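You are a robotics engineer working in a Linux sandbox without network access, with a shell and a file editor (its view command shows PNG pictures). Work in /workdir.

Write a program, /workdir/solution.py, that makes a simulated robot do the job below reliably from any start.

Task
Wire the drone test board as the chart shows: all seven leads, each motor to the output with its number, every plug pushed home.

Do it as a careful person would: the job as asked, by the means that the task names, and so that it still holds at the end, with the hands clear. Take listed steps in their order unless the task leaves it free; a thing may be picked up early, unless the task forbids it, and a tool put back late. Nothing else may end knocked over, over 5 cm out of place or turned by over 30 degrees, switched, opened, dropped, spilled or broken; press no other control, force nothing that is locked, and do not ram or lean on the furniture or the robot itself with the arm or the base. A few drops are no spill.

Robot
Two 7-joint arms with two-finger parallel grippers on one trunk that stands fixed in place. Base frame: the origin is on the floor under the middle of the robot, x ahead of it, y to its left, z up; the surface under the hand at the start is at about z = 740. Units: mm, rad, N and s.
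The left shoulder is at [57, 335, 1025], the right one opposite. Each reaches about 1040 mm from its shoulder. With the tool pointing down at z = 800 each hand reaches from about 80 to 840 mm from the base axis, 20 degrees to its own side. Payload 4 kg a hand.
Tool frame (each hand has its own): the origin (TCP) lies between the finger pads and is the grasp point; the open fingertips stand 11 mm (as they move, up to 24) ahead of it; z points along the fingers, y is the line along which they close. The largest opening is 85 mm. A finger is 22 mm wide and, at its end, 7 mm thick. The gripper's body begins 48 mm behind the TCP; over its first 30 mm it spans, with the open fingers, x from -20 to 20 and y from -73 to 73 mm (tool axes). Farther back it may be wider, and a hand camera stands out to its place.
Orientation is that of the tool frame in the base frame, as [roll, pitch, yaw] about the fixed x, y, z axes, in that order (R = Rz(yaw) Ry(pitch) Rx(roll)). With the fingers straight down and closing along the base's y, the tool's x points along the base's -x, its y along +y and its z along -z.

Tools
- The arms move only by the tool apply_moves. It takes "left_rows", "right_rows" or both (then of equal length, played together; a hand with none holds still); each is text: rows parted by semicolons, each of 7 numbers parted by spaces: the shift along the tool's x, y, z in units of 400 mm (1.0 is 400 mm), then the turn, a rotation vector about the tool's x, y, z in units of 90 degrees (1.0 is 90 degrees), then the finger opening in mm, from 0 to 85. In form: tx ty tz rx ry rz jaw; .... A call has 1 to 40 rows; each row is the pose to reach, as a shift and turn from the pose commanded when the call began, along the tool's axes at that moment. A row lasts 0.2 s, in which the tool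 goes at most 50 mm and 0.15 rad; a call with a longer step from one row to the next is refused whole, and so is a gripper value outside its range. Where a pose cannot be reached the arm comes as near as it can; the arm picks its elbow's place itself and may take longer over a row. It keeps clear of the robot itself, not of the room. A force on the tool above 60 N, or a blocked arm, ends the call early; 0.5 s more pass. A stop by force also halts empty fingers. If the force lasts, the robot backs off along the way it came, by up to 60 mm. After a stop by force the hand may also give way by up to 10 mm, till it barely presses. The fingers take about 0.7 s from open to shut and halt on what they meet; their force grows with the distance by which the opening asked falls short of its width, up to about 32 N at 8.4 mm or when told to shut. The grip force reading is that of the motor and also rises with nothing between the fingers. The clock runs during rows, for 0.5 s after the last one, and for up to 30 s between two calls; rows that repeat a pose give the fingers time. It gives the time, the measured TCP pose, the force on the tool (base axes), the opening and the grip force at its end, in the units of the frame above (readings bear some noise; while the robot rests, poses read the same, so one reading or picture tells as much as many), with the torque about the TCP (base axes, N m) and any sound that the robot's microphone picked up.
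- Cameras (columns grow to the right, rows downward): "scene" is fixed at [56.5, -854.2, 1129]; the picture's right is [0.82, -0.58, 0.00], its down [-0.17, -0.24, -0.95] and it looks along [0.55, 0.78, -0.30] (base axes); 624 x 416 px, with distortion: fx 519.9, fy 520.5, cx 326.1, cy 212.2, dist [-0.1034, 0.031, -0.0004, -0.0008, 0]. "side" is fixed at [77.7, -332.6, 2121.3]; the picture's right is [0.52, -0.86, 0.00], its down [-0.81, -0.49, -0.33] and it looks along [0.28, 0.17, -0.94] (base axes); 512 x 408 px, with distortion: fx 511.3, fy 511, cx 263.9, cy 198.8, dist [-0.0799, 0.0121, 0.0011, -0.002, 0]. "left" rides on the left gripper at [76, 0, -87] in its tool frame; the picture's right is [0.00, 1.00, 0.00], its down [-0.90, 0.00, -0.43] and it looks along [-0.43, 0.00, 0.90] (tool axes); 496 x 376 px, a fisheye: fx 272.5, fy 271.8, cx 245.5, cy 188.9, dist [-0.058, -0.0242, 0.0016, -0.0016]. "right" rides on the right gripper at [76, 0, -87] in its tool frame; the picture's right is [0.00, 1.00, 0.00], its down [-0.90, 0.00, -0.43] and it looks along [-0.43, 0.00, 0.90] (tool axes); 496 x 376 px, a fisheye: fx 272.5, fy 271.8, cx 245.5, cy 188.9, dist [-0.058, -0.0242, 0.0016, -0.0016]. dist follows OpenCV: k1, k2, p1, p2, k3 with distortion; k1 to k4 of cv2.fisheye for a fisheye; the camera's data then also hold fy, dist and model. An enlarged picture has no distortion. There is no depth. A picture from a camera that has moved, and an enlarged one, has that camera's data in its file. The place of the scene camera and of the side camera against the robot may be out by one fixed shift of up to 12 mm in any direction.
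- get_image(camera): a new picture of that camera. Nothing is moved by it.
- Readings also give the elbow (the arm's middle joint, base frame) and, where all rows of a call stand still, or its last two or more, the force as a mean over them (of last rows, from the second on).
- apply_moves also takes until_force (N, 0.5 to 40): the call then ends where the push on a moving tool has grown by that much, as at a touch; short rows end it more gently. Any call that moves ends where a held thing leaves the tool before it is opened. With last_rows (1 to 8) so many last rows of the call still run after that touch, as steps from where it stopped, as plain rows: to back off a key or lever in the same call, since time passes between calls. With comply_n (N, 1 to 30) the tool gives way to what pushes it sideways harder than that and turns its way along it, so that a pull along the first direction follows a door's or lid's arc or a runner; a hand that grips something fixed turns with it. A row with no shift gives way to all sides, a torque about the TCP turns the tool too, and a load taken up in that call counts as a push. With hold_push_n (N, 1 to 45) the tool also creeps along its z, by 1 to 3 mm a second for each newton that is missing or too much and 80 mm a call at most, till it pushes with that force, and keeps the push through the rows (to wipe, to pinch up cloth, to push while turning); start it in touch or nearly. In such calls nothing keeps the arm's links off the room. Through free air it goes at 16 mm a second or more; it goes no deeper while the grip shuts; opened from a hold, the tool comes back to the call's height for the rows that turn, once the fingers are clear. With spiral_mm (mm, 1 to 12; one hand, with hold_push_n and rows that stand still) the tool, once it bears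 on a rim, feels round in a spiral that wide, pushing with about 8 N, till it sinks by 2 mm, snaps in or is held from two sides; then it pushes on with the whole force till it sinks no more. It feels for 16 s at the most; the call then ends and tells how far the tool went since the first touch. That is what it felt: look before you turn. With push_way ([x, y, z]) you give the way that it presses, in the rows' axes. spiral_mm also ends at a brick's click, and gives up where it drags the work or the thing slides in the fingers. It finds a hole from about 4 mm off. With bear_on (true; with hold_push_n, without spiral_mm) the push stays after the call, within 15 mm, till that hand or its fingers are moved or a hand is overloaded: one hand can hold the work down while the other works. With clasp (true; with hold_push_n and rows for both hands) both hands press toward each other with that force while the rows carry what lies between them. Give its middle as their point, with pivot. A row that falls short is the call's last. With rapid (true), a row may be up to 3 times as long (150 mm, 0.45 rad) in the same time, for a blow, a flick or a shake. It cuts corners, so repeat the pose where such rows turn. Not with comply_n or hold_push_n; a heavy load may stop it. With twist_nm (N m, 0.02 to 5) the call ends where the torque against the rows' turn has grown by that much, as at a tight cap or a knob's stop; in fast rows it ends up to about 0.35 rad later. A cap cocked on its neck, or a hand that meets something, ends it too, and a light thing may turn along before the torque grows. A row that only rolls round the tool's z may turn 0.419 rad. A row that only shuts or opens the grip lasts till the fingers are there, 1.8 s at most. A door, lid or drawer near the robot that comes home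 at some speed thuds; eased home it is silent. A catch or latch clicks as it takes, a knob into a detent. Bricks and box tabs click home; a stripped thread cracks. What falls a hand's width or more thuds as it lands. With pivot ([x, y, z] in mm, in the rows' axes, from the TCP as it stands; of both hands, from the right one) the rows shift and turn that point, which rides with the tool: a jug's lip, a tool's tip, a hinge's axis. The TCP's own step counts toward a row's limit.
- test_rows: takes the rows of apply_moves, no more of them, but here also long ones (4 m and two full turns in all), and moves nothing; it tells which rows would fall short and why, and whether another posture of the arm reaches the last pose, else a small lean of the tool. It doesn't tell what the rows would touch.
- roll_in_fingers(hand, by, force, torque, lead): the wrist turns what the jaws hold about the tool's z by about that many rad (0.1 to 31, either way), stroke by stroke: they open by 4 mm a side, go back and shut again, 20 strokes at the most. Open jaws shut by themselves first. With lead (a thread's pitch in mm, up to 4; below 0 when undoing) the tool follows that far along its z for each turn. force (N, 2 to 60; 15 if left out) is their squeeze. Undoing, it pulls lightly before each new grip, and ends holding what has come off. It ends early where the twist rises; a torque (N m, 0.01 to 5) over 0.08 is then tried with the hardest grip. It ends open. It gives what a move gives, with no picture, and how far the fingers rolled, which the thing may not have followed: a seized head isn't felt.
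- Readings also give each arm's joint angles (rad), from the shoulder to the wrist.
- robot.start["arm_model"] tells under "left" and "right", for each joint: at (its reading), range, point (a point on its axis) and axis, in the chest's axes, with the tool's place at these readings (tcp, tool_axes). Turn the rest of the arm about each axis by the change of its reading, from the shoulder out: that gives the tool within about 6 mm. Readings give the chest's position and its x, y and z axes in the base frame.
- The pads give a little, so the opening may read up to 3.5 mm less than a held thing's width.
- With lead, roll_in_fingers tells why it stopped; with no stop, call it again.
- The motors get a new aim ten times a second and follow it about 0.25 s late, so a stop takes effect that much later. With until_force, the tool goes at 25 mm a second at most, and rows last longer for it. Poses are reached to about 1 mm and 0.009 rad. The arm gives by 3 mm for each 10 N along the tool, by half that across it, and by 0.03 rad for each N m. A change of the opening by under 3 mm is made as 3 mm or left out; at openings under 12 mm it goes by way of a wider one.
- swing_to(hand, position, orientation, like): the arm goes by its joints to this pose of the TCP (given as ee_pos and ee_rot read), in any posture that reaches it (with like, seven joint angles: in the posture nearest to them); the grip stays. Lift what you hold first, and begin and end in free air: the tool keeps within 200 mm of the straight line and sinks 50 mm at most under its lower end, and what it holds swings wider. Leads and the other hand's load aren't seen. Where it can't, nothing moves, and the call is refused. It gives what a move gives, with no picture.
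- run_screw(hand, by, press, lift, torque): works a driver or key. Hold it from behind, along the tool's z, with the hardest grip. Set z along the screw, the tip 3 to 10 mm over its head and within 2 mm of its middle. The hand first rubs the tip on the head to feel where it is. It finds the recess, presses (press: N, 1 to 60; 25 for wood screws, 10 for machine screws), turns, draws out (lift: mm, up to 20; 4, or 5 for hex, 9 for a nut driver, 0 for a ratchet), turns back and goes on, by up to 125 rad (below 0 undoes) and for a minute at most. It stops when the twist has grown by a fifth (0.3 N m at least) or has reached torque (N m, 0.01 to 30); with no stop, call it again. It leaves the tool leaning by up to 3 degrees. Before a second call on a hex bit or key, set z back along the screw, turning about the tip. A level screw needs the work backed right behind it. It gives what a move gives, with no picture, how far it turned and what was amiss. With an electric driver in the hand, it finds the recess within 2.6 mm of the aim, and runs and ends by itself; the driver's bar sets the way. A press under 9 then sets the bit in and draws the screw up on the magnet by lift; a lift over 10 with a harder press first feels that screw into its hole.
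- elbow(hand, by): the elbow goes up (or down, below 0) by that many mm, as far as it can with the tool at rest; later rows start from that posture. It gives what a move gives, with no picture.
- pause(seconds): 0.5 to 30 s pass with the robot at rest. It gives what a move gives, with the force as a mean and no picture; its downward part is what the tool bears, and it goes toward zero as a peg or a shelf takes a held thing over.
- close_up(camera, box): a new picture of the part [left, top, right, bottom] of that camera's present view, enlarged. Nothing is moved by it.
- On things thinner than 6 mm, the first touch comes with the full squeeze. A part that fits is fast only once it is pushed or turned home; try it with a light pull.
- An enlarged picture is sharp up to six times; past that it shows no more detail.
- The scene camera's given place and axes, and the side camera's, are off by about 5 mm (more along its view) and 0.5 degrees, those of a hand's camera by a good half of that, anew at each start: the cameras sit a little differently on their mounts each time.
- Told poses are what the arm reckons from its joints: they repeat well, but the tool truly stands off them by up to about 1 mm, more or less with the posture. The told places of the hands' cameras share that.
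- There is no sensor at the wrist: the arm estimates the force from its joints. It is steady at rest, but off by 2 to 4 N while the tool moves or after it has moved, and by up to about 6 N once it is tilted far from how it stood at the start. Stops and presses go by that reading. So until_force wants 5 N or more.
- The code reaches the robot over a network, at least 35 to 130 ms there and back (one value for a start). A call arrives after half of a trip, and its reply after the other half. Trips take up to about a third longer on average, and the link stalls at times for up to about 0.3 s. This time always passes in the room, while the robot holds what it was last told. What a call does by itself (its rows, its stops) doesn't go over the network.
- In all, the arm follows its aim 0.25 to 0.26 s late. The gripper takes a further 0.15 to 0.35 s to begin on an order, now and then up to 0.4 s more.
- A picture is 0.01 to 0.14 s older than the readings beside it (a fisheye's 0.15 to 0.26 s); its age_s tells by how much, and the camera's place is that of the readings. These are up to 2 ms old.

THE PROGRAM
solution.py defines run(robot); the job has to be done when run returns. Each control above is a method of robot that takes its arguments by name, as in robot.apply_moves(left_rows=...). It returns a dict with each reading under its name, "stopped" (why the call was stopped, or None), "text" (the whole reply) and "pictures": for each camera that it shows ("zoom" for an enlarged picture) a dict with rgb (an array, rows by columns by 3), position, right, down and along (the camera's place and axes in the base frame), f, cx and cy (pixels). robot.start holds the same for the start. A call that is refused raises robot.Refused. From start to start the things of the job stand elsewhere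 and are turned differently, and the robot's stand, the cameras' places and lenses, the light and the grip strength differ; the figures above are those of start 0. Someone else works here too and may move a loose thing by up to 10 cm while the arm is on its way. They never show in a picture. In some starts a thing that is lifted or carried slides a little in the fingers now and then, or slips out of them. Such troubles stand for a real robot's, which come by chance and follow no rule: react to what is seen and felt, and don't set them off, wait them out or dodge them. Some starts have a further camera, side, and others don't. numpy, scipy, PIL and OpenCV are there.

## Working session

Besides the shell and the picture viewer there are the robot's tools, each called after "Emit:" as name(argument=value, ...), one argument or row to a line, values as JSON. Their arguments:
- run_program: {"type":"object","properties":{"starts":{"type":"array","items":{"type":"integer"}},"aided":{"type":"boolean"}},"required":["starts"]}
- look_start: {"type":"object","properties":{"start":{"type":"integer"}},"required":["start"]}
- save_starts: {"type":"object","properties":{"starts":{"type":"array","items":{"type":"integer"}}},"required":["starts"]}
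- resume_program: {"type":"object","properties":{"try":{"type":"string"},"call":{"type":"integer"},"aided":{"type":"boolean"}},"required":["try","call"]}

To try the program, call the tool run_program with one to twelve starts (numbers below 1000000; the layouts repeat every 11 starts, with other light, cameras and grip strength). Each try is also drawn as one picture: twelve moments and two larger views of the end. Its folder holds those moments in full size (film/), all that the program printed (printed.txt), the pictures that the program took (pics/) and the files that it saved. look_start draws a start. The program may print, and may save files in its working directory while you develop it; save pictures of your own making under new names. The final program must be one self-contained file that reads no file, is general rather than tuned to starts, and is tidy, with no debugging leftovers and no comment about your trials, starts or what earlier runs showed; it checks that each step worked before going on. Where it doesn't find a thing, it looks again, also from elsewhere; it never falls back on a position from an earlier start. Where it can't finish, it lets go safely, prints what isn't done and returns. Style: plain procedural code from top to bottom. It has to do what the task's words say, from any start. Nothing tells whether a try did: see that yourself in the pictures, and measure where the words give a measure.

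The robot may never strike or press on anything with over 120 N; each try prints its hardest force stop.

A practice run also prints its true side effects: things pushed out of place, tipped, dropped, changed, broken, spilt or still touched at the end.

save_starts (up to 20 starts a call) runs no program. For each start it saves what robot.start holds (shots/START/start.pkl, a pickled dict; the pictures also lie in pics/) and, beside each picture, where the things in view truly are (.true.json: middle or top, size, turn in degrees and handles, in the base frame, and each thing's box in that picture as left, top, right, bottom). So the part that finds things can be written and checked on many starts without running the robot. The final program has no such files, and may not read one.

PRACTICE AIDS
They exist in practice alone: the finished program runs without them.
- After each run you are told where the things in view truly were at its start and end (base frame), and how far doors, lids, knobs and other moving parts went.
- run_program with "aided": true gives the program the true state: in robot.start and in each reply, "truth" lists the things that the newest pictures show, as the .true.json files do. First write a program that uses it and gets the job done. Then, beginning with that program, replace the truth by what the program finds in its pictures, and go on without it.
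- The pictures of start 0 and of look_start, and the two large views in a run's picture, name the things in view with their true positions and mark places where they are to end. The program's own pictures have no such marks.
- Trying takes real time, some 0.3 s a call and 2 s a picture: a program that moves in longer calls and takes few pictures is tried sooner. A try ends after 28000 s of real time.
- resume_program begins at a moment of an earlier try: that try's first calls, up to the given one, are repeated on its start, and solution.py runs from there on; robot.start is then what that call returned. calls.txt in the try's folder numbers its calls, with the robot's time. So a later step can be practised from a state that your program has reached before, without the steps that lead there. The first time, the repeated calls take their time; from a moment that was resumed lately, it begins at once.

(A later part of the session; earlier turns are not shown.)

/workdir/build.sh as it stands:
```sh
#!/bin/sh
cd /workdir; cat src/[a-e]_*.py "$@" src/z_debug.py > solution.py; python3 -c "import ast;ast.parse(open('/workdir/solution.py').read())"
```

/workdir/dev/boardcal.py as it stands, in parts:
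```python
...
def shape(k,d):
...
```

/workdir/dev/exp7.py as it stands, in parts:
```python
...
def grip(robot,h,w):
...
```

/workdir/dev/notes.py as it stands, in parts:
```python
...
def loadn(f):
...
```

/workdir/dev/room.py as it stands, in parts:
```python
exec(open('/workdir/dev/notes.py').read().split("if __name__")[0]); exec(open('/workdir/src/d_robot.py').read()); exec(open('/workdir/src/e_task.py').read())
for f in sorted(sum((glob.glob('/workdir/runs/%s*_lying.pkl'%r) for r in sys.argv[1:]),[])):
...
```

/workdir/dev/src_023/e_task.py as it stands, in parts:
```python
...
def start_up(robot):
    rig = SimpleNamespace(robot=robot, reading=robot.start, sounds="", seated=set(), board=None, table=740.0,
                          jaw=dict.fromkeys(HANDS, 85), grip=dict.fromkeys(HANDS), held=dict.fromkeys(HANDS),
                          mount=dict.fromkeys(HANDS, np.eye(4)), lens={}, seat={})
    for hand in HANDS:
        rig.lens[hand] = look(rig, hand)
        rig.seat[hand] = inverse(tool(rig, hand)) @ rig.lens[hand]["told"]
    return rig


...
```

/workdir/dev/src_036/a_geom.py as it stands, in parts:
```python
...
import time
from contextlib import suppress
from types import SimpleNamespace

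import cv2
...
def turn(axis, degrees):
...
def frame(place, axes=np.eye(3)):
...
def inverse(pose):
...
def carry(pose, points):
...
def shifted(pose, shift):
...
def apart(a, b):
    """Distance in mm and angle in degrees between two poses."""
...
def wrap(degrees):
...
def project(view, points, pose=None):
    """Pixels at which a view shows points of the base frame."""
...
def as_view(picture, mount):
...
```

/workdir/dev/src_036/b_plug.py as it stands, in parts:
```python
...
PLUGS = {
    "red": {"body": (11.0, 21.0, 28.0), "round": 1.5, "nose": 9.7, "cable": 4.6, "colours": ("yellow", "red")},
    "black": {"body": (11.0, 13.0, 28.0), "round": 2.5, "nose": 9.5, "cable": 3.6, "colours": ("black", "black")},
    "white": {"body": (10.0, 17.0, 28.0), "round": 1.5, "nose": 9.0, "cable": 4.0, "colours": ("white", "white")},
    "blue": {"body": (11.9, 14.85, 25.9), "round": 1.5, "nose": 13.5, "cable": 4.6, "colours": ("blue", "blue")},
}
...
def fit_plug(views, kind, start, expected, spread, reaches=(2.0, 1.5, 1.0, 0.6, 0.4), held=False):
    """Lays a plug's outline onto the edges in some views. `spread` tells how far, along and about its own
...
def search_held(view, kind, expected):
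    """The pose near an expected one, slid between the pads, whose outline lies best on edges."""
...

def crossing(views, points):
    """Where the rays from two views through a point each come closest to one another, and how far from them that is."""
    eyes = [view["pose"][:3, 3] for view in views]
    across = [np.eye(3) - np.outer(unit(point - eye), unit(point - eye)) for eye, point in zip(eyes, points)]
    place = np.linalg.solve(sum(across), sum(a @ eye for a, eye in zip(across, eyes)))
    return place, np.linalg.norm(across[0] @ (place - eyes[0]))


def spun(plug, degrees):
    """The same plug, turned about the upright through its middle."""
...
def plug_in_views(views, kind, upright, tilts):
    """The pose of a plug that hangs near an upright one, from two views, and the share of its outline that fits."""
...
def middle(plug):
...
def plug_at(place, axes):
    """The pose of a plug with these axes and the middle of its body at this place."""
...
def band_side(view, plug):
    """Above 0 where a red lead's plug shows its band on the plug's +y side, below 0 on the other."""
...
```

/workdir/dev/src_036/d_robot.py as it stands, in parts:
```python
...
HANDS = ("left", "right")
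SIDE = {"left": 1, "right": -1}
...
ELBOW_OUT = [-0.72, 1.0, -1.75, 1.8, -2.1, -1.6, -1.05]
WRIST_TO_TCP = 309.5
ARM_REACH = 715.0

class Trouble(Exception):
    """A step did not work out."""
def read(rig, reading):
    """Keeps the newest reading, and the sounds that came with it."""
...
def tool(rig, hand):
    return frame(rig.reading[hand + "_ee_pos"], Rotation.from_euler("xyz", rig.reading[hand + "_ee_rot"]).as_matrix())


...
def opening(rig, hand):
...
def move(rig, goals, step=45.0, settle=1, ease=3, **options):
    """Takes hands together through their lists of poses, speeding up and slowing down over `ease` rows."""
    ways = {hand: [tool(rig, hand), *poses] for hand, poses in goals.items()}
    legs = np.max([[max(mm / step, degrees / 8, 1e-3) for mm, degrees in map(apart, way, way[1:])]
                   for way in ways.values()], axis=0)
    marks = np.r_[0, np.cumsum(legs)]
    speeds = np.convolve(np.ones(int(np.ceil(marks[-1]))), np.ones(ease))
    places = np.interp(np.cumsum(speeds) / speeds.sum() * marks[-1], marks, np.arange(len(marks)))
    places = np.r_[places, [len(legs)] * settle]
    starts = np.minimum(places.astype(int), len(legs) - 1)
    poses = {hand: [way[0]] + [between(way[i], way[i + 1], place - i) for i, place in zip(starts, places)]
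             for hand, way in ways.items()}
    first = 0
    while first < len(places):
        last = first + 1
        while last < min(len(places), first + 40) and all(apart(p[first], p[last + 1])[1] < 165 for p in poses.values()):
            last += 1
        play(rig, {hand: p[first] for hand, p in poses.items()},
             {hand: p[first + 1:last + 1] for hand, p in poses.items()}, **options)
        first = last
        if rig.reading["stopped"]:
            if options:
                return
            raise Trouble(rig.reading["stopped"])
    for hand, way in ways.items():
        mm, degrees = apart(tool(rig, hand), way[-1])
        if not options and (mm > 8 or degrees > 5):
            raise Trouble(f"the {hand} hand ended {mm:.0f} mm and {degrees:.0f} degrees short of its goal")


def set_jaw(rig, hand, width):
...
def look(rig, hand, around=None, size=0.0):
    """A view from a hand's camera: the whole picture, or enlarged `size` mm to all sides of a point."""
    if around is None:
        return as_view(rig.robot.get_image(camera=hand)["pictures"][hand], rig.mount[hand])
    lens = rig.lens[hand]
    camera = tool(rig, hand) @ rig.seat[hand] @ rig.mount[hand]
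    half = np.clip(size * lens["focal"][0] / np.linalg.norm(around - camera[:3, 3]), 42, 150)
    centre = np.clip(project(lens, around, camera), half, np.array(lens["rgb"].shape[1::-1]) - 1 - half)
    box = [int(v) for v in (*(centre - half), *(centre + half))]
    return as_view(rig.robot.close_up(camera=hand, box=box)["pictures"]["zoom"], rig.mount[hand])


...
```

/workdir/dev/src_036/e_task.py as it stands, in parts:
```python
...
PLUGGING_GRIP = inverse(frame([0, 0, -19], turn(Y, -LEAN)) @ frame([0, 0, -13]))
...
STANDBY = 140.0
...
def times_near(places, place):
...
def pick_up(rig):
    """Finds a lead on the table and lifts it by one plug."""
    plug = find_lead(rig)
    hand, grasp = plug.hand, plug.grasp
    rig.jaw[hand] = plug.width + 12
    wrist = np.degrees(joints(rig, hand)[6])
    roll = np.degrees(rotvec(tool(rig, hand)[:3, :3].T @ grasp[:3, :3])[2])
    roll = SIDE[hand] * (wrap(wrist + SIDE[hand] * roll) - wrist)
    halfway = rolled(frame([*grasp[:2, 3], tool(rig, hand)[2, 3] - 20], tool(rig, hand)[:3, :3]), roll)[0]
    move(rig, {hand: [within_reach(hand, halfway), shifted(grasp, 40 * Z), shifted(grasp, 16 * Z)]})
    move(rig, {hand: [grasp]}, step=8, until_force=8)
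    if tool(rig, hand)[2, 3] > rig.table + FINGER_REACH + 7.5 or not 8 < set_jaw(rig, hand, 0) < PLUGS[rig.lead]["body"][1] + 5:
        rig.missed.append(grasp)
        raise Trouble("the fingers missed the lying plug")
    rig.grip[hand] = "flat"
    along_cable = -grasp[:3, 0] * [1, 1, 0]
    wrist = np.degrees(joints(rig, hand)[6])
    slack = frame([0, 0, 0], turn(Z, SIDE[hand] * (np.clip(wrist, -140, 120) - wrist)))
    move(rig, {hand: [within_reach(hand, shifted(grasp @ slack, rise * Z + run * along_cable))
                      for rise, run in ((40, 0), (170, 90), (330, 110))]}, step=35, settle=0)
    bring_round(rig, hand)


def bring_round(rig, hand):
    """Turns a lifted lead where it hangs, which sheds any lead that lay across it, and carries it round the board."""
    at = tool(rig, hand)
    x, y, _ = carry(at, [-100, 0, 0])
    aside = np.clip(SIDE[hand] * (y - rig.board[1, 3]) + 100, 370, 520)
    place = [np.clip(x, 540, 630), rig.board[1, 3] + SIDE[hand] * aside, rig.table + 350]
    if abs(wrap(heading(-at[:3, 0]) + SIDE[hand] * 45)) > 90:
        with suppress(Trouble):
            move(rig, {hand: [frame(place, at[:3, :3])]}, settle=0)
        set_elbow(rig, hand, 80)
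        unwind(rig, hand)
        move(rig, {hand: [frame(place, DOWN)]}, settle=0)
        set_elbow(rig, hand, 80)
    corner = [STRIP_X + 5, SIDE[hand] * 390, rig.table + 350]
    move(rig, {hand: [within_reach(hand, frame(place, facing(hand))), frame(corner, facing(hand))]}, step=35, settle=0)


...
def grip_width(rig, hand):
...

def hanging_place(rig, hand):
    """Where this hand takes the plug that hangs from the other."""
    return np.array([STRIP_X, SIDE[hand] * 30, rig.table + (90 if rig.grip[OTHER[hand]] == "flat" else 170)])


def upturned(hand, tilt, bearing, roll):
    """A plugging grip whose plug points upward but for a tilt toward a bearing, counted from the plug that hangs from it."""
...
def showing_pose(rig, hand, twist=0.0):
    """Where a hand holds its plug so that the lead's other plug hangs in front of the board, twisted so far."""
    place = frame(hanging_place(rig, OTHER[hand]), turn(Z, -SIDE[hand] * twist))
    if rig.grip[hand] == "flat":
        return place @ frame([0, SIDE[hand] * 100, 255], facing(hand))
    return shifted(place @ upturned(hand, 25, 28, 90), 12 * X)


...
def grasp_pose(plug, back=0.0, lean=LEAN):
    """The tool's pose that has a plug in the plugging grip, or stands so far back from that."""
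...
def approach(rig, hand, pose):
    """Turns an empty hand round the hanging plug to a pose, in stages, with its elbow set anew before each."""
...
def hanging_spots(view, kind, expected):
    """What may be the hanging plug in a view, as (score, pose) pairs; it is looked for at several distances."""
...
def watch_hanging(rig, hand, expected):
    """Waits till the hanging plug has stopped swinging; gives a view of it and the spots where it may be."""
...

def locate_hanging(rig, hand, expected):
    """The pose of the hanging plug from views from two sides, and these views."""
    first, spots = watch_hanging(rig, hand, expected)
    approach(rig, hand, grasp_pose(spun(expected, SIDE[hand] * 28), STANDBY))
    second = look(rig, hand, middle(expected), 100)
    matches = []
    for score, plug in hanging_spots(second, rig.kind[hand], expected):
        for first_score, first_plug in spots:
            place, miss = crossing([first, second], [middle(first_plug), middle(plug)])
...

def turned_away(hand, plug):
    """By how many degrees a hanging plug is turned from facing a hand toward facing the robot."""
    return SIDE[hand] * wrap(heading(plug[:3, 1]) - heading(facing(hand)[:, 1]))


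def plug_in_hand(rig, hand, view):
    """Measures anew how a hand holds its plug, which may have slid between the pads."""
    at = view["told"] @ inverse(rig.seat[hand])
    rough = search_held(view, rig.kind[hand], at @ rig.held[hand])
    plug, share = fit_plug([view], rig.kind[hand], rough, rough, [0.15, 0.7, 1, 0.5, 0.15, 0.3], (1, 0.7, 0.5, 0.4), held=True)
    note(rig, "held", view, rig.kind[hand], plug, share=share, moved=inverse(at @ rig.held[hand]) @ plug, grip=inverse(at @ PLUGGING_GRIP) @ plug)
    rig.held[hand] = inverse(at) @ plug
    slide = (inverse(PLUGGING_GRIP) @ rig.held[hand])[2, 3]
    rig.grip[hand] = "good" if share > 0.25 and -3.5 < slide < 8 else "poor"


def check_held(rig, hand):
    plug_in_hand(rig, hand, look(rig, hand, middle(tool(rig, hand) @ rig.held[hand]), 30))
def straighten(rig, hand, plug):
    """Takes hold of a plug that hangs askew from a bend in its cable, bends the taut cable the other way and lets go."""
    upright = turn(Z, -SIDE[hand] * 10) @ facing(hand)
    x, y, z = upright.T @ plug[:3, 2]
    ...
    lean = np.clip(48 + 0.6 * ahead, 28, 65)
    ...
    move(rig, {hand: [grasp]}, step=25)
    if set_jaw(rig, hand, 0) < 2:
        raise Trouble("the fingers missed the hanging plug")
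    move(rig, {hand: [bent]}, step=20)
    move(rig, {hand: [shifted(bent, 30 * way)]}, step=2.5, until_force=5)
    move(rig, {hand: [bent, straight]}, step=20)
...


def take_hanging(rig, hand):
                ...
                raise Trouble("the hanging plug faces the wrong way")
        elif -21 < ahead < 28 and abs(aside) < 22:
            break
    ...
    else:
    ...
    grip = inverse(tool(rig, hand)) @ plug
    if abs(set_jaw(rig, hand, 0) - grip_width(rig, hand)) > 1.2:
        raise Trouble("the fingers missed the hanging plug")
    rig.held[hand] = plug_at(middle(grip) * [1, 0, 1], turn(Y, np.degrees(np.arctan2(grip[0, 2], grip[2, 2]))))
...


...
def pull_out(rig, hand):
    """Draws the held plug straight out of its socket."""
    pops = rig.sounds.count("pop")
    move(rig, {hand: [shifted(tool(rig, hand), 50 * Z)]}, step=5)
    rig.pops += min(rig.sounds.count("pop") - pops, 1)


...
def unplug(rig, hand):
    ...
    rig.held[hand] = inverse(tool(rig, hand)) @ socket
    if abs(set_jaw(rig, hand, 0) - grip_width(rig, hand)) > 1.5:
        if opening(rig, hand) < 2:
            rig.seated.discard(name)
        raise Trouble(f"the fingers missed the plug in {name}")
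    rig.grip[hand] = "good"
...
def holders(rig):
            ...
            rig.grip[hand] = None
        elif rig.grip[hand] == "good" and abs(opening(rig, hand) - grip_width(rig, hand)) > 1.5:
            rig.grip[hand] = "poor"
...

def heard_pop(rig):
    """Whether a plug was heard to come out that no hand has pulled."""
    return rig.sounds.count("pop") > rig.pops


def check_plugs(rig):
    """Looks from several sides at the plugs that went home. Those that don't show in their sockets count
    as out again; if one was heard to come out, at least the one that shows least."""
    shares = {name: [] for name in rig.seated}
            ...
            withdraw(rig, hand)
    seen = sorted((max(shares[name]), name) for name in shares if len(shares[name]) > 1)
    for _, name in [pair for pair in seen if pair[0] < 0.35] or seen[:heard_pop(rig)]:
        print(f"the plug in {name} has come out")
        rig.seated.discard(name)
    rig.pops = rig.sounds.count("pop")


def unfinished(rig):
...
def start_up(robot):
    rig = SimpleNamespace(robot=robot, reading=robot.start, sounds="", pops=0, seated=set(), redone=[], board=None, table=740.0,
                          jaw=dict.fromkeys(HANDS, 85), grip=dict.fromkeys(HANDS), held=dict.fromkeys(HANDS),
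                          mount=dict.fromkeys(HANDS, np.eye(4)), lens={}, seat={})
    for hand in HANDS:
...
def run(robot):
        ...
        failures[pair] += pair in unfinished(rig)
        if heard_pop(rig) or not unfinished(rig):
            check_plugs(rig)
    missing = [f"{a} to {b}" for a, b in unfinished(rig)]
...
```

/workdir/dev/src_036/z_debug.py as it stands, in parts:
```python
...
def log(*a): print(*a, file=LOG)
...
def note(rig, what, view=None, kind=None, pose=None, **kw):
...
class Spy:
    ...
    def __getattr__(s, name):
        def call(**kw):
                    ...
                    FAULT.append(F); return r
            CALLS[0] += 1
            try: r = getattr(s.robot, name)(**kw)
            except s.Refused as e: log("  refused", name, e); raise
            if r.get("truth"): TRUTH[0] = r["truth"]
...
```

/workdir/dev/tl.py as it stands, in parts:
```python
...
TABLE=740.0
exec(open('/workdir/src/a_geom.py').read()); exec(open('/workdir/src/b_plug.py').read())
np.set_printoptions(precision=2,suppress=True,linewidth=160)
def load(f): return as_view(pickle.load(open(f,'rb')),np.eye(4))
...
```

```bash
cd /workdir; cat > dev/ins.py <<'EOF'
import sys, glob, pickle, re
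exec(open('/workdir/dev/notes.py').read().split("if __name__")[0])
np.set_printoptions(precision=2, suppress=True, linewidth=200)
def pushes(run):
    pos={}; last=None
    L=open(run+'/log.txt').read().split('\n')
    for i,l in enumerate(L):
        if l.startswith('  c'):
            for h,p in re.findall(r'([lr]) \[([^\]]*)\] q=',l): pos[h]=np.array(p.split(),float)
        m=re.match(r'(n\d+) t=\S+ c=\d+ held',l)
        if m: last=(m[1],dict(pos))
        m=re.search(r'eased tip=\[([^\]]*)\] force=\[([^\]]*)\]',l)
        if m and any('snap' in k for k in L[i-6:i]):
            d=loadn(glob.glob(run+'/'+last[0]+'_*.pkl')[0]); T=d['view']['told']
            h=min(last[1],key=lambda h:abs(np.linalg.norm(last[1][h]-T[:3,3])-115.5))
            at=T@inverse(d['seat']['left' if h=='l' else 'right'])
            yield run[-7:]+last[0],h,d,np.array(m[1].split(),float),last[1][h]-at[:3,3],np.array(m[2].split(),float)
if __name__=='__main__':
    V={'old':None,'a':(0.5,1),'b':(1,2),'c':(2,3),'d':(0.7,3),'e':(3,6)}
    R=[]
    for run in sorted(glob.glob('/workdir/runs/029*')+glob.glob('/workdir/runs/036_start11[1-9]')+glob.glob('/workdir/runs/036_start120')):
        for name,h,d,tip,delta,F in pushes(run):
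            kind=d['kind']; nose=[0,0,PLUGS[kind]['nose']]; A=d['pose'][:3,:3]
            row={'name':name,'h':h,'kind':kind,'raw':A.T@tip-nose,'share':{}}
            for k,v in V.items():
                p,sh=(d['pose'],d['kw']['share']) if v is None else fit_plug([d['view']],kind,d['pose'],d['pose'],[v[0],0.7,2,0.5,v[1],0.3],(1,0.7,0.5,0.4,0.4),held=True)
                row[k]=A.T@(tip-delta+carry(p,nose)-carry(d['pose'],nose))-nose; row['share'][k]=sh
            R.append(row)
    pickle.dump(R,open('/workdir/dev/ins.pkl','wb'))
    for kind in sorted({r['kind'] for r in R})+['all']:
        S=[r for r in R if kind in (r['kind'],'all')]; print(kind,len(S))
        for k in ['raw',*V]:
            A=np.array([r[k] for r in S]); print('   %-4s'%k,'med',np.median(A,0),'sd',A.std(0),'max',abs(A).max(0), '' if k=='raw' else np.percentile([r['share'][k] for r in S],[0,5,50]))
EOF
time python3 dev/ins.py
```

```text
black 36
   raw  med [-1.34 -0.03  1.09] sd [1.03 0.25 0.9 ] max [2.74 0.53 2.29] 
   old  med [-1.16  0.06  0.94] sd [1.13 0.16 0.71] max [3.07 0.29 2.32] [0.47 0.66 0.81]
   a    med [-0.9   0.06  0.82] sd [0.77 0.16 0.57] max [2.57 0.29 2.11] [0.63 0.75 0.82]
   b    med [-0.76  0.05  0.78] sd [0.63 0.16 0.45] max [2.24 0.28 1.9 ] [0.66 0.76 0.84]
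   c    med [-0.7   0.05  0.64] sd [0.55 0.16 0.38] max [1.95 0.29 1.69] [0.66 0.77 0.84]
   d    med [-0.81  0.05  0.79] sd [0.72 0.16 0.53] max [2.45 0.29 2.05] [0.64 0.74 0.83]
   e    med [-0.72  0.05  0.58] sd [0.53 0.16 0.37] max [1.85 0.29 1.62] [0.64 0.78 0.85]
blue 18
   raw  med [-0.07  0.12 -0.4 ] sd [0.82 0.35 0.72] max [1.45 0.9  1.48] 
   old  med [ 0.37  0.21 -0.12] sd [0.82 0.22 0.55] max [1.61 0.86 1.46] [0.65 0.67 0.74]
   a    med [-0.39  0.23 -0.07] sd [0.43 0.22 0.37] max [1.1  0.86 0.98] [0.75 0.75 0.89]
   b    med [-0.35  0.23 -0.21] sd [0.45 0.22 0.3 ] max [1.58 0.85 0.97] [0.75 0.81 0.89]
   c    med [-0.33  0.24 -0.27] sd [0.44 0.22 0.3 ] max [1.34 0.83 0.94] [0.75 0.84 0.89]
   d    med [-0.41  0.23 -0.18] sd [0.49 0.22 0.34] max [1.74 0.85 1.07] [0.75 0.81 0.89]
   e    med [-0.31  0.24 -0.32] sd [0.42 0.22 0.35] max [1.21 0.85 0.95] [0.75 0.85 0.89]
blue across 18
   raw  med [0.1  0.25 0.08] sd [0.72 0.67 0.42] max [1.81 1.6  1.07] 
   old  med [-0.13  0.28 -0.03] sd [0.96 0.59 0.37] max [2.   1.06 0.82] [0.65 0.65 0.73]
   a    med [-0.23  0.26 -0.12] sd [0.88 0.59 0.37] max [2.19 1.05 0.88] [0.66 0.68 0.77]
   b    med [-0.45  0.27 -0.09] sd [0.71 0.6  0.36] max [1.98 1.05 0.76] [0.71 0.71 0.79]
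   c    med [-0.27  0.29 -0.21] sd [0.88 0.59 0.47] max [2.05 1.05 1.19] [0.72 0.72 0.79]
   d    med [-0.52  0.27 -0.07] sd [0.68 0.6  0.33] max [2.02 1.05 0.7 ] [0.7  0.72 0.79]
   e    med [-0.28  0.29 -0.27] sd [1.08 0.59 0.62] max [2.43 1.05 2.28] [0.73 0.74 0.78]
red 147
   raw  med [ 0.1  -0.06  0.32] sd [0.76 0.27 0.72] max [2.77 0.64 1.96] 
   old  med [0.06 0.02 0.22] sd [0.79 0.24 0.5 ] max [2.77 0.81 1.58] [0.61 0.66 0.8 ]
   a    med [0.24 0.04 0.19] sd [0.49 0.24 0.37] max [1.92 0.8  1.41] [0.7  0.76 0.85]
   b    med [0.16 0.04 0.23] sd [0.51 0.24 0.32] max [1.92 0.8  1.32] [0.73 0.79 0.87]
   c    med [0.17 0.04 0.23] sd [0.54 0.24 0.31] max [2.15 0.8  1.24] [0.73 0.79 0.86]
   d    med [0.2  0.04 0.22] sd [0.52 0.24 0.33] max [2.33 0.8  1.33] [0.73 0.79 0.86]
   e    med [0.19 0.04 0.25] sd [0.55 0.24 0.31] max [2.33 0.8  1.21] [0.73 0.79 0.87]
white 19
   raw  med [-0.36 -0.19  0.68] sd [0.61 0.18 0.3 ] max [1.45 0.44 1.37] 
   old  med [-0.49  0.01  0.58] sd [0.66 0.2  0.38] max [1.94 0.36 1.64] [0.62 0.68 0.79]
   a    med [-0.18  0.01  0.52] sd [0.35 0.21 0.27] max [0.89 0.37 1.03] [0.78 0.79 0.86]
   b    med [0.04 0.   0.47] sd [0.31 0.2  0.25] max [0.68 0.37 0.89] [0.73 0.79 0.87]
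   c    med [0.2  0.   0.43] sd [0.31 0.2  0.25] max [0.83 0.37 0.81] [0.75 0.77 0.87]
   d    med [0.09 0.   0.48] sd [0.34 0.21 0.25] max [0.66 0.37 0.94] [0.75 0.77 0.86]
   e    med [0.24 0.   0.42] sd [0.39 0.2  0.26] max [1.19 0.37 0.79] [0.75 0.79 0.89]
white across 20
   raw  med [ 0.07  0.57 -0.76] sd [0.61 1.19 1.62] max [1.39 2.27 3.35] 
   old  med [ 0.7  -0.08 -0.67] sd [1.54 0.26 1.16] max [2.79 0.82 2.44] [0.54 0.58 0.81]
   a    med [ 1.15 -0.07 -0.74] sd [1.43 0.25 1.06] max [3.19 0.81 2.44] [0.68 0.69 0.82]
   b    med [ 1.81 -0.07 -0.86] sd [1.24 0.25 0.85] max [3.36 0.79 2.15] [0.74 0.75 0.83]
   c    med [ 2.02 -0.08 -0.89] sd [1.23 0.25 0.74] max [3.47 0.79 1.66] [0.78 0.78 0.85]
   d    med [ 1.77 -0.07 -0.81] sd [1.31 0.25 0.91] max [3.36 0.78 2.22] [0.71 0.75 0.83]
   e    med [ 2.05 -0.08 -0.89] sd [1.21 0.25 0.69] max [3.48 0.79 1.51] [0.78 0.79 0.85]
all 258
   raw  med [-0.06 -0.06  0.33] sd [0.89 0.46 0.91] max [2.77 2.27 3.35] 
   old  med [-0.11  0.04  0.25] sd [1.05 0.28 0.69] max [3.07 1.06 2.44] [0.47 0.65 0.79]
   a    med [0.05 0.05 0.2 ] sd [0.86 0.28 0.59] max [3.19 1.05 2.44] [0.63 0.71 0.85]
   b    med [0.07 0.05 0.21] sd [0.85 0.28 0.53] max [3.36 1.05 2.15] [0.66 0.75 0.85]
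   c    med [0.08 0.05 0.21] sd [0.85 0.28 0.53] max [3.47 1.05 1.69] [0.66 0.76 0.86]
   d    med [0.07 0.05 0.22] sd [0.89 0.28 0.55] max [3.36 1.05 2.22] [0.64 0.75 0.85]
   e    med [0.07 0.05 0.19] sd [0.87 0.28 0.54] max [3.48 1.05 2.28] [0.64 0.77 0.86]
real	0m21.609s
user	0m21.256s
sys	0m0.144s
```

```bash
cd /workdir; python3 - <<'EOF'
import pickle,numpy as np
np.set_printoptions(precision=1, suppress=True, linewidth=200, sign=' ')
R=pickle.load(open('dev/ins.pkl','rb'))
for kind in ('white across','blue across'):
  for r in R:
    if r['kind']==kind: print(r['name'],r['h'],*[r[k] for k in ('raw','old','b','e')])
EOF
python3 dev/notes.py 4 0.62 036_119:121,124 036_112:121,124 2>/dev/null; grep -h "held white across" runs/036_start11[258]/log.txt | cut -c1-60
```

```text
_start0n114 r [ 1.2 -2.3 -0.6] [ 2.1 -0.3 -0.9] [ 2.9 -0.3 -1.2] [ 2.9 -0.3 -1.1]
start10n131 r [ 1.2 -1.  -1.5] [ 2.7  0.1 -1.2] [ 3.   0.1 -1.2] [ 3.1  0.1 -1.2]
_start2n113 r [-0.3 -1.1 -0.3] [-0.1  0.3 -0.7] [ 1.6  0.3 -1.1] [ 2.5  0.3 -1.4]
_start4n121 r [ 0.  -0.4  2.1] [-1.5 -0.2  1.5] [-0.8 -0.2  0.8] [-0.5 -0.1  0.3]
_start5n127 r [-1.  -1.1 -0.1] [ 0.7 -0.2 -0.3] [ 1.8 -0.2 -0.8] [ 1.9 -0.2 -0.8]
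_start6n114 r [ 0.3  1.5 -0.9] [ 0.7 -0.2 -0.1] [ 2.1 -0.2 -0.8] [ 2.4 -0.2 -1.3]
_start8n128 r [ 0.  -0.7  2. ] [-1.6  0.1  1.5] [-0.4  0.   0.5] [-0.1  0.  -0.2]
_start9n113 r [-0.   1.1 -1.1] [ 0.4 -0.2 -0.6] [ 0.8 -0.2 -0.6] [ 0.7 -0.1 -0.4]
tart111n118 r [-0.4 -1.3  2.7] [-1.7  0.1  1.9] [ 0.3  0.   0.7] [ 0.5  0.   0.5]
tart112n113 r [ 0.5  1.2  0.5] [-0.4 -0.2  0.6] [ 0.2 -0.2  0.4] [ 0.3 -0.3  0.4]
tart113n118 r [ 0.6  1.7 -1.2] [ 2.  -0.2 -0.8] [ 2.5 -0.1 -1. ] [ 2.3 -0.1 -0.7]
tart114n123 r [-0.1  0.8 -1.3] [ 1.7 -0.5 -0.6] [ 2.8 -0.5 -1.1] [ 2.9 -0.5 -1.1]
tart115n113 r [ 0.8  1.1 -1.7] [ 1.6 -0.1 -0.8] [ 1.8 -0.1 -0.8] [ 1.7 -0.1 -0.7]
tart116n199 r [ 0.4  0.9  1.4] [-1.4  0.8  1.2] [-0.6  0.8  0.8] [-0.3  0.8  0.6]
tart117n114 r [-0.3  1.6  0.2] [-0.3 -0.   0.5] [ 1.6 -0.  -0.4] [ 2.  -0.1 -0.9]
tart118n113 r [-0.1 -1.1 -1.2] [ 1.9 -0.1 -1. ] [ 2.4 -0.1 -1. ] [ 3.2 -0.1 -1.4]
tart119n124 r [ 0.1  0.6 -3.2] [ 2.8  0.  -2.4] [ 2.7  0.  -2.1] [ 2.4  0.  -1.5]
tart119n126 r [ 0.1  0.6 -3.4] [ 2.5 -0.  -2.4] [ 2.4  0.  -2.1] [ 2.1 -0.  -1.5]
tart119n149 r [ 0.3  0.6 -2.3] [ 2.7 -0.2 -1.2] [ 3.4 -0.1 -1.2] [ 3.5 -0.1 -1.5]
tart120n147 r [-1.4 -1.5 -0.4] [-0.1  0.1 -0.7] [ 1.1  0.1 -0.9] [ 1.4  0.1 -0.8]
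_start0n133 l [ 0.3 -0.4  0. ] [ 0.4 -0.9 -0.4] [ 0.3 -0.9 -0.5] [ 0.3 -0.9 -0.6]
start10n150 l [-0.5  0.1 -0.1] [-0.6 -0.4 -0.3] [-0.5 -0.4 -0.5] [-0.5 -0.4 -0.6]
_start2n132 l [ 0.6  1.3  0.2] [ 1.  1. -0.] [ 0.   1.   0.3] [-0.   1.   0.2]
_start4n140 l [ 0.3 -0.5 -0. ] [ 0.5  0.  -0. ] [-0.1  0.   0.1] [-0.2 -0.   0.1]
_start5n146 l [ 0.5  0.2  0.8] [-0.   0.4  0.8] [-1.4  0.4  0.5] [-1.5  0.4  0. ]
_start6n133 l [ 0.4 -0.3  0.2] [-0.1  0.1  0. ] [-0.4  0.1  0. ] [-0.4  0.1 -0.1]
_start8n150 l [ 1.8  1.1 -0.7] [ 2.   1.  -0.4] [ 0.5  1.  -0.8] [ 2.4  0.9 -2.3]
_start9n132 l [-0.9  0.4  1.1] [-1.4  0.9  0.8] [-1.5  0.9  0.7] [-1.5  0.9  0.6]
tart111n137 l [ 0.6  1.6 -0.2] [ 0.8  1.1 -0.3] [ 0.2  1.  -0.2] [-0.1  1.  -0.1]
tart112n132 l [ 0.4 -0.3  0.2] [ 0.6  0.1 -0. ] [ 0.6  0.1 -0.1] [ 2.2  0.2 -1.3]
tart113n137 l [-0.7  0.3 -0.4] [-1.5  0.4 -0.5] [-2.   0.4 -0.4] [-1.8  0.4 -0.6]
tart114n142 l [-0.2 -0.3  0.1] [-0.9 -0.3 -0.1] [-1.2 -0.3 -0.1] [-1.2 -0.3 -0.2]
tart115n132 l [ 0.1 -0.8  0. ] [-0.2 -0.2 -0.1] [-0.5 -0.2 -0.1] [-0.2 -0.2 -0.4]
tart116n218 l [-1.3  0.4  0.1] [-1.2  0.8 -0. ] [-0.7  0.8 -0.2] [-0.7  0.8 -0.3]
tart117n133 l [ 0.   0.7  0.2] [-0.2  1.   0.2] [-0.2  1.   0.1] [-0.1  1.  -0. ]
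tart118n132 l [-0.   0.5  0.7] [-0.4 -0.   0.5] [ 0.  -0.1  0.1] [ 0.1 -0.1 -0.3]
tart119n173 l [-1.2 -0.4  0.4] [-1.9 -0.4 -0. ] [-1.2 -0.5 -0.6] [-0.8 -0.5 -1.1]
tart120n166 l [ 0.1  1.1 -0.2] [-0.1  0.7 -0.3] [-0.6  0.6 -0.2] [-0.7  0.6 -0.4]
n103 t=771.5 c=434 held white across at [468.8 -16.  820.9] 
n110 t=817.2 c=457 held white across at [510.2 -87.1 993.6] 
n113 t=840.7 c=473 held white across at [ 607.7 -177.2  810.
n103 t=778.6 c=434 held white across at [472.1 -19.3 824.9] 
n110 t=824.0 c=458 held white across at [510.6 -90.2 994. ] 
n113 t=846.5 c=474 held white across at [ 607.9 -178.2  809.
n103 t=765.7 c=435 held white across at [467.7 -20.7 824.5] 
n110 t=809.9 c=459 held white across at [509.3 -89.7 993.2] 
n113 t=831.7 c=475 held white across at [ 605.2 -181.2  811.
```

```bash
cd /workdir; cat > dev/chain.py <<'EOF'
import sys, glob, pickle, re
exec(open('/workdir/dev/notes.py').read().split("if __name__")[0])
np.set_printoptions(precision=2, suppress=True, linewidth=200)
RE=(1,0.7,0.5,0.4)
def variant(sx,st,gain):
    def f(view,kind,e):
        r=search_held(view,kind,e)
        firm=fit_plug([view],kind,r,r,[sx,0.7,1,0.5,st,0.3],RE,held=True)
        if gain is None or firm[1]>0.9-gain: return (*firm,0)
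        S=[search_held(view,kind,e@frame([0,0,-17],turn(Y,a))@frame([0,0,17])) for a in range(-18,19,6)]
        loose=max((fit_plug([view],kind,r,r,[1.5,0.7,2,0.5,3,0.3],RE+(0.4,),held=True) for r in S),key=lambda f:f[1])
        return (*loose,1) if loose[1]>firm[1]+gain else (*firm,0)
    return f
V={'firm':variant(0.15,0.15,None),'f+.1':variant(0.15,0.15,0.1),'m+.1':variant(0.3,0.7,0.1),'s+.08':variant(0.5,1.5,0.08)}
def chains(run):
    pos={}; last=None; ch={}; closer=None
    L=open(run+'/log.txt').read().split('\n')
    for i,l in enumerate(L):
        if l.startswith('  c'):
            for h,p in re.findall(r'([lr]) \[([^\]]*)\] q=',l): pos[h]=np.array(p.split(),float)
        m=re.match(r'(n\d+) t=\S+ c=\d+ (\w+)',l)
        if m and m[2]=='closer': closer=loadn(glob.glob(run+'/'+m[1]+'_*.pkl')[0])
        elif m and m[2]=='held':
            d=loadn(glob.glob(run+'/'+m[1]+'_*.pkl')[0]); T=d['view']['told']
            h=min(pos,key=lambda h:abs(np.linalg.norm(pos[h]-T[:3,3])-115.5)); S=d['seat']['left' if h=='l' else 'right']
            at=T@inverse(frame([76,0,-87],S[:3,:3])); delta=pos[h]-(T@inverse(S))[:3,3]
            if closer is not None:
                g=inverse(at)@closer['pose']; g=plug_at(middle(g)*[1,0,1],turn(Y,np.degrees(np.arctan2(g[0,2],g[2,2]))))
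                ch[h]={k:(g,0,0) for k in V}
            closer=None
            if h in ch:
                for k in V:
                    p,sh,lo=V[k](d['view'],d['kind'],at@ch[h][k][0]); ch[h][k]=(inverse(at)@p,sh,lo+ch[h][k][2])
                    SH.append((run[-7:]+m[1],k,d['kind'],sh,lo))
            last=(m[1],h,d,at,delta)
        elif m and m[2] in('hanging','second'): closer=None
        if ' seated ' in l: ch.pop(last[1],None)
        m=re.search(r'eased tip=\[([^\]]*)\] force=\[([^\]]*)\]',l)
        if m and any('snap' in k for k in L[i-6:i]) and last[1] in ch:
            n,h,d,at,delta=last; tip=np.array(m[1].split(),float); nose=[0,0,PLUGS[d['kind']]['nose']]; A=d['pose'][:3,:3]
            row={'name':run[-7:]+n,'kind':d['kind'],'h':h}
            for k in V: row[k]=np.r_[A.T@(tip-delta+carry(at@ch[h][k][0],nose)-carry(d['pose'],nose))-nose,ch[h][k][1],ch[h][k][2]]
            yield row
SH=[]
R=[r for run in sys.argv[2:] for r in chains(run)]
pickle.dump((R,SH),open(sys.argv[1],'wb'))
EOF
cat > dev/chain2.py <<'EOF'
import pickle,sys,numpy as np
np.set_printoptions(precision=2, suppress=True, linewidth=200)
R=[];SH=[]
for f in sys.argv[1:]:
    a,b=pickle.load(open(f,'rb')); R+=a; SH+=b
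V=[k for k in R[0] if k not in('name','kind','h')]
for kind in sorted({r['kind'] for r in R})+['all']:
    S=[r for r in R if kind in (r['kind'],'all')]; print(kind,len(S))
    for k in V:
        A=np.array([r[k] for r in S]); print('   %-6s'%k,'med',np.median(A[:,[0,2]],0),'sd',A[:,[0,2]].std(0),'max',abs(A[:,[0,2]]).max(0),'share',np.percentile(A[:,3],[0,5,50]),'loose',int((A[:,4]>0).sum()))
print([(s[0],s[2],round(s[3],2),s[4]) for s in SH if s[1]==V[-1] and s[3]<0.66])
EOF
export OMP_NUM_THREADS=1; time (python3 dev/chain.py /tmp/c1.pkl runs/029_start* & python3 dev/chain.py /tmp/c2.pkl runs/036_start11[1-9] runs/036_start120; wait); python3 dev/chain2.py /tmp/c1.pkl /tmp/c2.pkl
```

```text
black 36
   firm   med [-1.27  1.02] sd [1.12 0.63] max [3.35 2.49] share [0.49 0.68 0.8 ] loose 0
   f+.1   med [-0.71  0.76] sd [0.69 0.43] max [1.79 1.37] share [0.68 0.74 0.82] loose 19
   m+.1   med [-0.83  0.74] sd [0.62 0.41] max [2.31 1.54] share [0.67 0.75 0.83] loose 13
   s+.08  med [-0.77  0.63] sd [0.55 0.4 ] max [1.98 1.46] share [0.68 0.75 0.83] loose 4
blue 18
   firm   med [-0.01  0.09] sd [0.72 0.44] max [2.1  0.84] share [0.6  0.69 0.75] loose 0
   f+.1   med [-0.46 -0.33] sd [0.47 0.3 ] max [1.6  0.93] share [0.79 0.85 0.89] loose 17
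   m+.1   med [-0.68 -0.19] sd [0.41 0.35] max [1.41 0.91] share [0.82 0.83 0.89] loose 10
   s+.08  med [-0.92 -0.36] sd [0.43 0.31] max [1.63 0.86] share [0.82 0.82 0.88] loose 4
blue across 18
   firm   med [ 0.16 -0.04] sd [0.76 0.38] max [1.72 0.86] share [0.61 0.64 0.73] loose 0
   f+.1   med [ 0.   -0.04] sd [0.67 0.43] max [1.48 1.13] share [0.64 0.64 0.75] loose 2
   m+.1   med [-0.14 -0.1 ] sd [0.56 0.42] max [1.53 1.1 ] share [0.67 0.68 0.76] loose 2
   s+.08  med [-0.43 -0.27] sd [0.64 0.39] max [1.93 0.98] share [0.72 0.72 0.78] loose 1
red 144
   firm   med [0.01 0.28] sd [0.66 0.38] max [2.67 1.49] share [0.58 0.7  0.82] loose 0
   f+.1   med [0.05 0.23] sd [0.52 0.33] max [2.79 1.49] share [0.7  0.77 0.84] loose 34
   m+.1   med [0.21 0.22] sd [0.51 0.31] max [2.69 1.45] share [0.75 0.78 0.87] loose 11
   s+.08  med [0.29 0.24] sd [0.53 0.3 ] max [2.64 1.35] share [0.75 0.79 0.86] loose 7
white 18
   firm   med [-0.43  0.56] sd [0.51 0.36] max [1.73 1.52] share [0.76 0.76 0.81] loose 0
   f+.1   med [-0.31  0.56] sd [0.39 0.29] max [0.81 1.11] share [0.76 0.79 0.84] loose 3
   m+.1   med [-0.08  0.46] sd [0.32 0.25] max [0.52 1.  ] share [0.76 0.78 0.83] loose 1
   s+.08  med [0.09 0.39] sd [0.35 0.25] max [0.67 0.93] share [0.78 0.78 0.85] loose 1
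white across 20
   firm   med [-0.11  0.18] sd [0.63 0.61] max [1.46 1.44] share [0.47 0.62 0.79] loose 0
   f+.1   med [ 0.81 -0.04] sd [0.82 0.56] max [2.48 1.29] share [0.71 0.77 0.83] loose 7
   m+.1   med [ 0.85 -0.12] sd [0.72 0.53] max [2.31 1.46] share [0.74 0.76 0.82] loose 5
   s+.08  med [ 1.35 -0.32] sd [0.62 0.48] max [2.09 1.33] share [0.79 0.79 0.84] loose 1
all 254
   firm   med [-0.14  0.34] sd [0.87 0.55] max [3.35 2.49] share [0.47 0.66 0.8 ] loose 0
   f+.1   med [-0.08  0.23] sd [0.68 0.47] max [2.79 1.49] share [0.64 0.74 0.84] loose 82
   m+.1   med [0.08 0.22] sd [0.72 0.45] max [2.69 1.54] share [0.67 0.75 0.85] loose 42
   s+.08  med [0.09 0.21] sd [0.77 0.45] max [2.64 1.46] share [0.68 0.77 0.85] loose 18
[('start10n014', 'red', 0.25, 0), ('tart116n119', 'white', 0.4, 1), ('tart116n121', 'white', 0.43, 1), ('tart116n123', 'white', 0.32, 0)]
real	3m16.191s
user	4m56.077s
sys	0m37.885s
```

```bash
cd /workdir; python3 - <<'EOF'
def edit(p, pairs):
    s=open(p).read()
    for a,b in pairs:
        assert s.count(a)==1,(p,a,s.count(a))
        s=s.replace(a,b)
    open(p,'w').write(s)

edit('src/d_robot.py',[
('WRIST_TO_TCP = 309.5\n','CAMERA_PLACE = [76.0, 0.0, -87.0]\nWRIST_TO_TCP = 309.5\n'),
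('''    return frame(rig.reading[hand + "_ee_pos"], Rotation.from_euler("xyz", rig.reading[hand + "_ee_rot"]).as_matrix())
''','''    """The tool's pose as read, shifted so that it agrees with the told place of the hand's camera."""
    axes = Rotation.from_euler("xyz", rig.reading[hand + "_ee_rot"]).as_matrix()
    return frame(rig.offset[hand] + rig.reading[hand + "_ee_pos"], axes)
'''),
('(mm > 8 or degrees > 5)','(mm > 14 or degrees > 5)'),
('''        return as_view(rig.robot.get_image(camera=hand)["pictures"][hand], rig.mount[hand])
    lens = rig.lens[hand]
    camera = tool(rig, hand) @ rig.seat[hand] @ rig.mount[hand]
    half = np.clip(size * lens["focal"][0] / np.linalg.norm(around - camera[:3, 3]), 42, 150)
    centre = np.clip(project(lens, around, camera), half, np.array(lens["rgb"].shape[1::-1]) - 1 - half)
    box = [int(v) for v in (*(centre - half), *(centre + half))]
    return as_view(rig.robot.close_up(camera=hand, box=box)["pictures"]["zoom"], rig.mount[hand])
''','''        picture = rig.robot.get_image(camera=hand)["pictures"][hand]
    else:
        lens = rig.lens[hand]
        camera = tool(rig, hand) @ rig.seat[hand] @ rig.mount[hand]
        half = np.clip(size * lens["focal"][0] / np.linalg.norm(around - camera[:3, 3]), 42, 150)
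        centre = np.clip(project(lens, around, camera), half, np.array(lens["rgb"].shape[1::-1]) - 1 - half)
        box = [int(v) for v in (*(centre - half), *(centre + half))]
        picture = rig.robot.close_up(camera=hand, box=box)["pictures"]["zoom"]
    rig.offset[hand] = rig.offset[hand] + picture["position"] - carry(tool(rig, hand), CAMERA_PLACE)
    return as_view(picture, rig.mount[hand])
'''),
])

edit('src/b_plug.py',[
('''def crossing(views, points):''','''def fit_held(view, kind, expected):
    """The pose of a plug between the pads and the share of its outline that fits. It is taken to have
    pivoted there only where that fits clearly better."""
    def fit(pivot, spread):
        start = search_held(view, kind, expected @ frame([0, 0, -17], turn(Y, pivot)) @ frame([0, 0, 17]))
        return fit_plug([view], kind, start, start, spread, (1, 0.7, 0.5, 0.4), held=True)

    plug, share = fit(0, [0.3, 0.7, 1, 0.5, 0.7, 0.3])
    pivoted = [fit(pivot, [1.5, 0.7, 2, 0.5, 3, 0.3]) for pivot in range(-18, 19, 6) if share < 0.8]
    return max([(plug, share)] + [pair for pair in pivoted if pair[1] > share + 0.1], key=lambda pair: pair[1])


def crossing(views, points):'''),
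])

edit('src/e_task.py',[
('''    at = view["told"] @ inverse(rig.seat[hand])
    rough = search_held(view, rig.kind[hand], at @ rig.held[hand])
    plug, share = fit_plug([view], rig.kind[hand], rough, rough, [0.15, 0.7, 1, 0.5, 0.15, 0.3], (1, 0.7, 0.5, 0.4), held=True)
''','''    at = tool(rig, hand)
    plug, share = fit_held(view, rig.kind[hand], at @ rig.held[hand])
'''),
('''    slide = (inverse(PLUGGING_GRIP) @ rig.held[hand])[2, 3]
    rig.grip[hand] = "good" if share > 0.25 and -3.5 < slide < 8 else "poor"
''','''    slide = (inverse(PLUGGING_GRIP) @ rig.held[hand])[2, 3]
    pivot = apart(PLUGGING_GRIP, rig.held[hand])[1]
    good = on_plug(rig, hand) and share > 0.5 and -4.5 < slide < 8 and pivot < 17
    rig.grip[hand] = "good" if good else "poor"
'''),
('''def hanging_place(rig, hand):''','''def on_plug(rig, hand):
    """Whether the fingers' opening is that of the plugging grip."""
    return abs(opening(rig, hand) - grip_width(rig, hand)) < 1.5


def hanging_place(rig, hand):'''),
('''    if abs(set_jaw(rig, hand, 0) - grip_width(rig, hand)) > 1.2:
        raise''','''    set_jaw(rig, hand, 0)
    if not on_plug(rig, hand):
        raise'''),
('''    if abs(set_jaw(rig, hand, 0) - grip_width(rig, hand)) > 1.5:
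        if opening(rig, hand) < 2:
            rig.seated.discard(name)
        raise''','''    if set_jaw(rig, hand, 0) < 2:
        rig.seated.discard(name)
    if not on_plug(rig, hand):
        raise'''),
('''"good" and abs(opening(rig, hand) - grip_width(rig, hand)) > 1.5:''','''"good" and not on_plug(rig, hand):'''),
('''upturned(hand, 25, 28, 90), 12 * X)''','''upturned(hand, 25, 28, 90), (12 + 0.2 * max(twist, 0)) * X)'''),
('''        elif -21 < ahead < 28 and abs(aside) < 22:''','''        elif -21 < ahead < min(28, 32 - 0.4 * away) and abs(aside) < 22:'''),
('''    pops = rig.sounds.count("pop")
    move(rig, {hand: [shifted(tool(rig, hand), 50 * Z)]}, step=5)
    rig.pops += min(rig.sounds.count("pop") - pops, 1)
''','''    move(rig, {hand: [shifted(tool(rig, hand), 50 * Z)]}, step=5, settle=3)
'''),
('''def heard_pop(rig):
    """Whether a plug was heard to come out that no hand has pulled."""
    return rig.sounds.count("pop") > rig.pops


''',''),
('''Those that don't show in their sockets count
    as out again; if one was heard to come out, at least the one that shows least."""''','''Those that show from none count as out again."""'''),
('''    seen = sorted((max(shares[name]), name) for name in shares if len(shares[name]) > 1)
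    for _, name in [pair for pair in seen if pair[0] < 0.35] or seen[:heard_pop(rig)]:
        print(f"the plug in {name} has come out")
        rig.seated.discard(name)
    rig.pops = rig.sounds.count("pop")
''','''    for name, seen in shares.items():
        if len(seen) > 1 and max(seen) < 0.33:
            print(f"the plug in {name} has come out")
            rig.seated.discard(name)
'''),
('''        if heard_pop(rig) or not unfinished(rig):
''','''        if "pop" in rig.sounds or not unfinished(rig):
            rig.sounds = ""
'''),
('''sounds="", pops=0, seated''','''sounds="", seated'''),
('''mount=dict.fromkeys(HANDS, np.eye(4)), lens={}, seat={})''','''offset=dict.fromkeys(HANDS, np.zeros(3)), mount=dict.fromkeys(HANDS, np.eye(4)), lens={}, seat={})'''),
])
s=open('src/e_task.py').read()
a=s.index('def locate_hanging'); b=s.index('def turned_away')
s=s[:a]+'''def likely_places(rig, expected, sightings):
    """Where the spots of the newest (view, spots) pair cross those of earlier ones: the best three (place, earlier view) pairs."""
    view, spots = sightings[-1]
    matches = []
    for earlier, earlier_spots in sightings[:-1]:
        for (score, plug), (other_score, other) in product(spots, earlier_spots):
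            place, miss = crossing([earlier, view], [middle(other), middle(plug)])
            doubt = (miss / 5) ** 2 + sum(np.sum((place - middle(p)) ** 2) for p in (other, plug)) / 70 ** 2
            if place[2] > rig.table + 60 and np.linalg.norm(place - middle(expected)) < 130:
                matches.append((score * other_score * np.exp(-doubt), place, earlier))
    best = []
    for merit, place, earlier in sorted(matches, key=lambda match: -match[0]):
        if merit > 0.005 and not times_near([pair[0] for pair in best], place):
            best.append((place, earlier))
    return best[:3]


def locate_hanging(rig, hand, expected):
    """The pose of the hanging plug from views from two sides, and these views; a third side is tried if need be."""
    kind = rig.kind[hand]
    sightings = [watch_hanging(rig, hand, expected)]
    for degrees in (28, 14):
        approach(rig, hand, grasp_pose(spun(expected, SIDE[hand] * degrees), STANDBY))
        view = look(rig, hand, middle(expected), 100)
        note(rig, "wide", view)
        sightings.append((view, hanging_spots(view, kind, expected)))
        for place, earlier in likely_places(rig, expected, sightings):
            upright, views = plug_at(place, expected[:3, :3]), [earlier, look(rig, hand, place, 45)]
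            plug, share = plug_in_views(views, kind, upright, (0,))
            if share < 0.75:
                plug, share = plug_in_views(views, kind, upright, (0, 16, 32, 48, 64, 80))
            note(rig, "second", views[1], kind, plug, share=share)
            if share > 0.5:
                band = sum(band_side(view, plug) for view in views)
                backwards = band < 0 if kind == "red" else abs(wrap(turned_away(hand, plug) + 5)) > 90
                return plug @ frame([0, 0, 0], turn(Z, 180 * backwards)), views
    raise Trouble("the hanging plug is not to be made out")


'''+s[b:]
open('src/e_task.py','w').write(s)
edit('src/a_geom.py',[('from contextlib import suppress\n','from contextlib import suppress\nfrom itertools import product\n')])
edit('src/z_debug.py',[('''            CALLS[0] += 1
''','''            CALLS[0] += 1
            if CALLS[0] > 1300: raise RuntimeError("call cap")
''')])
EOF
./build.sh; grep -n "pops\|\"told\"" src/*.py | cut -c1-150
```

```text
src/a_geom.py:86:    return {"rgb": picture["rgb"].astype(np.float32), "told": told, "pose": told @ mount,
src/d_robot.py:218:                    sights.append((hand, view["told"], seen))
src/e_task.py:698:        rig.seat[hand] = inverse(tool(rig, hand)) @ rig.lens[hand]["told"]
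```

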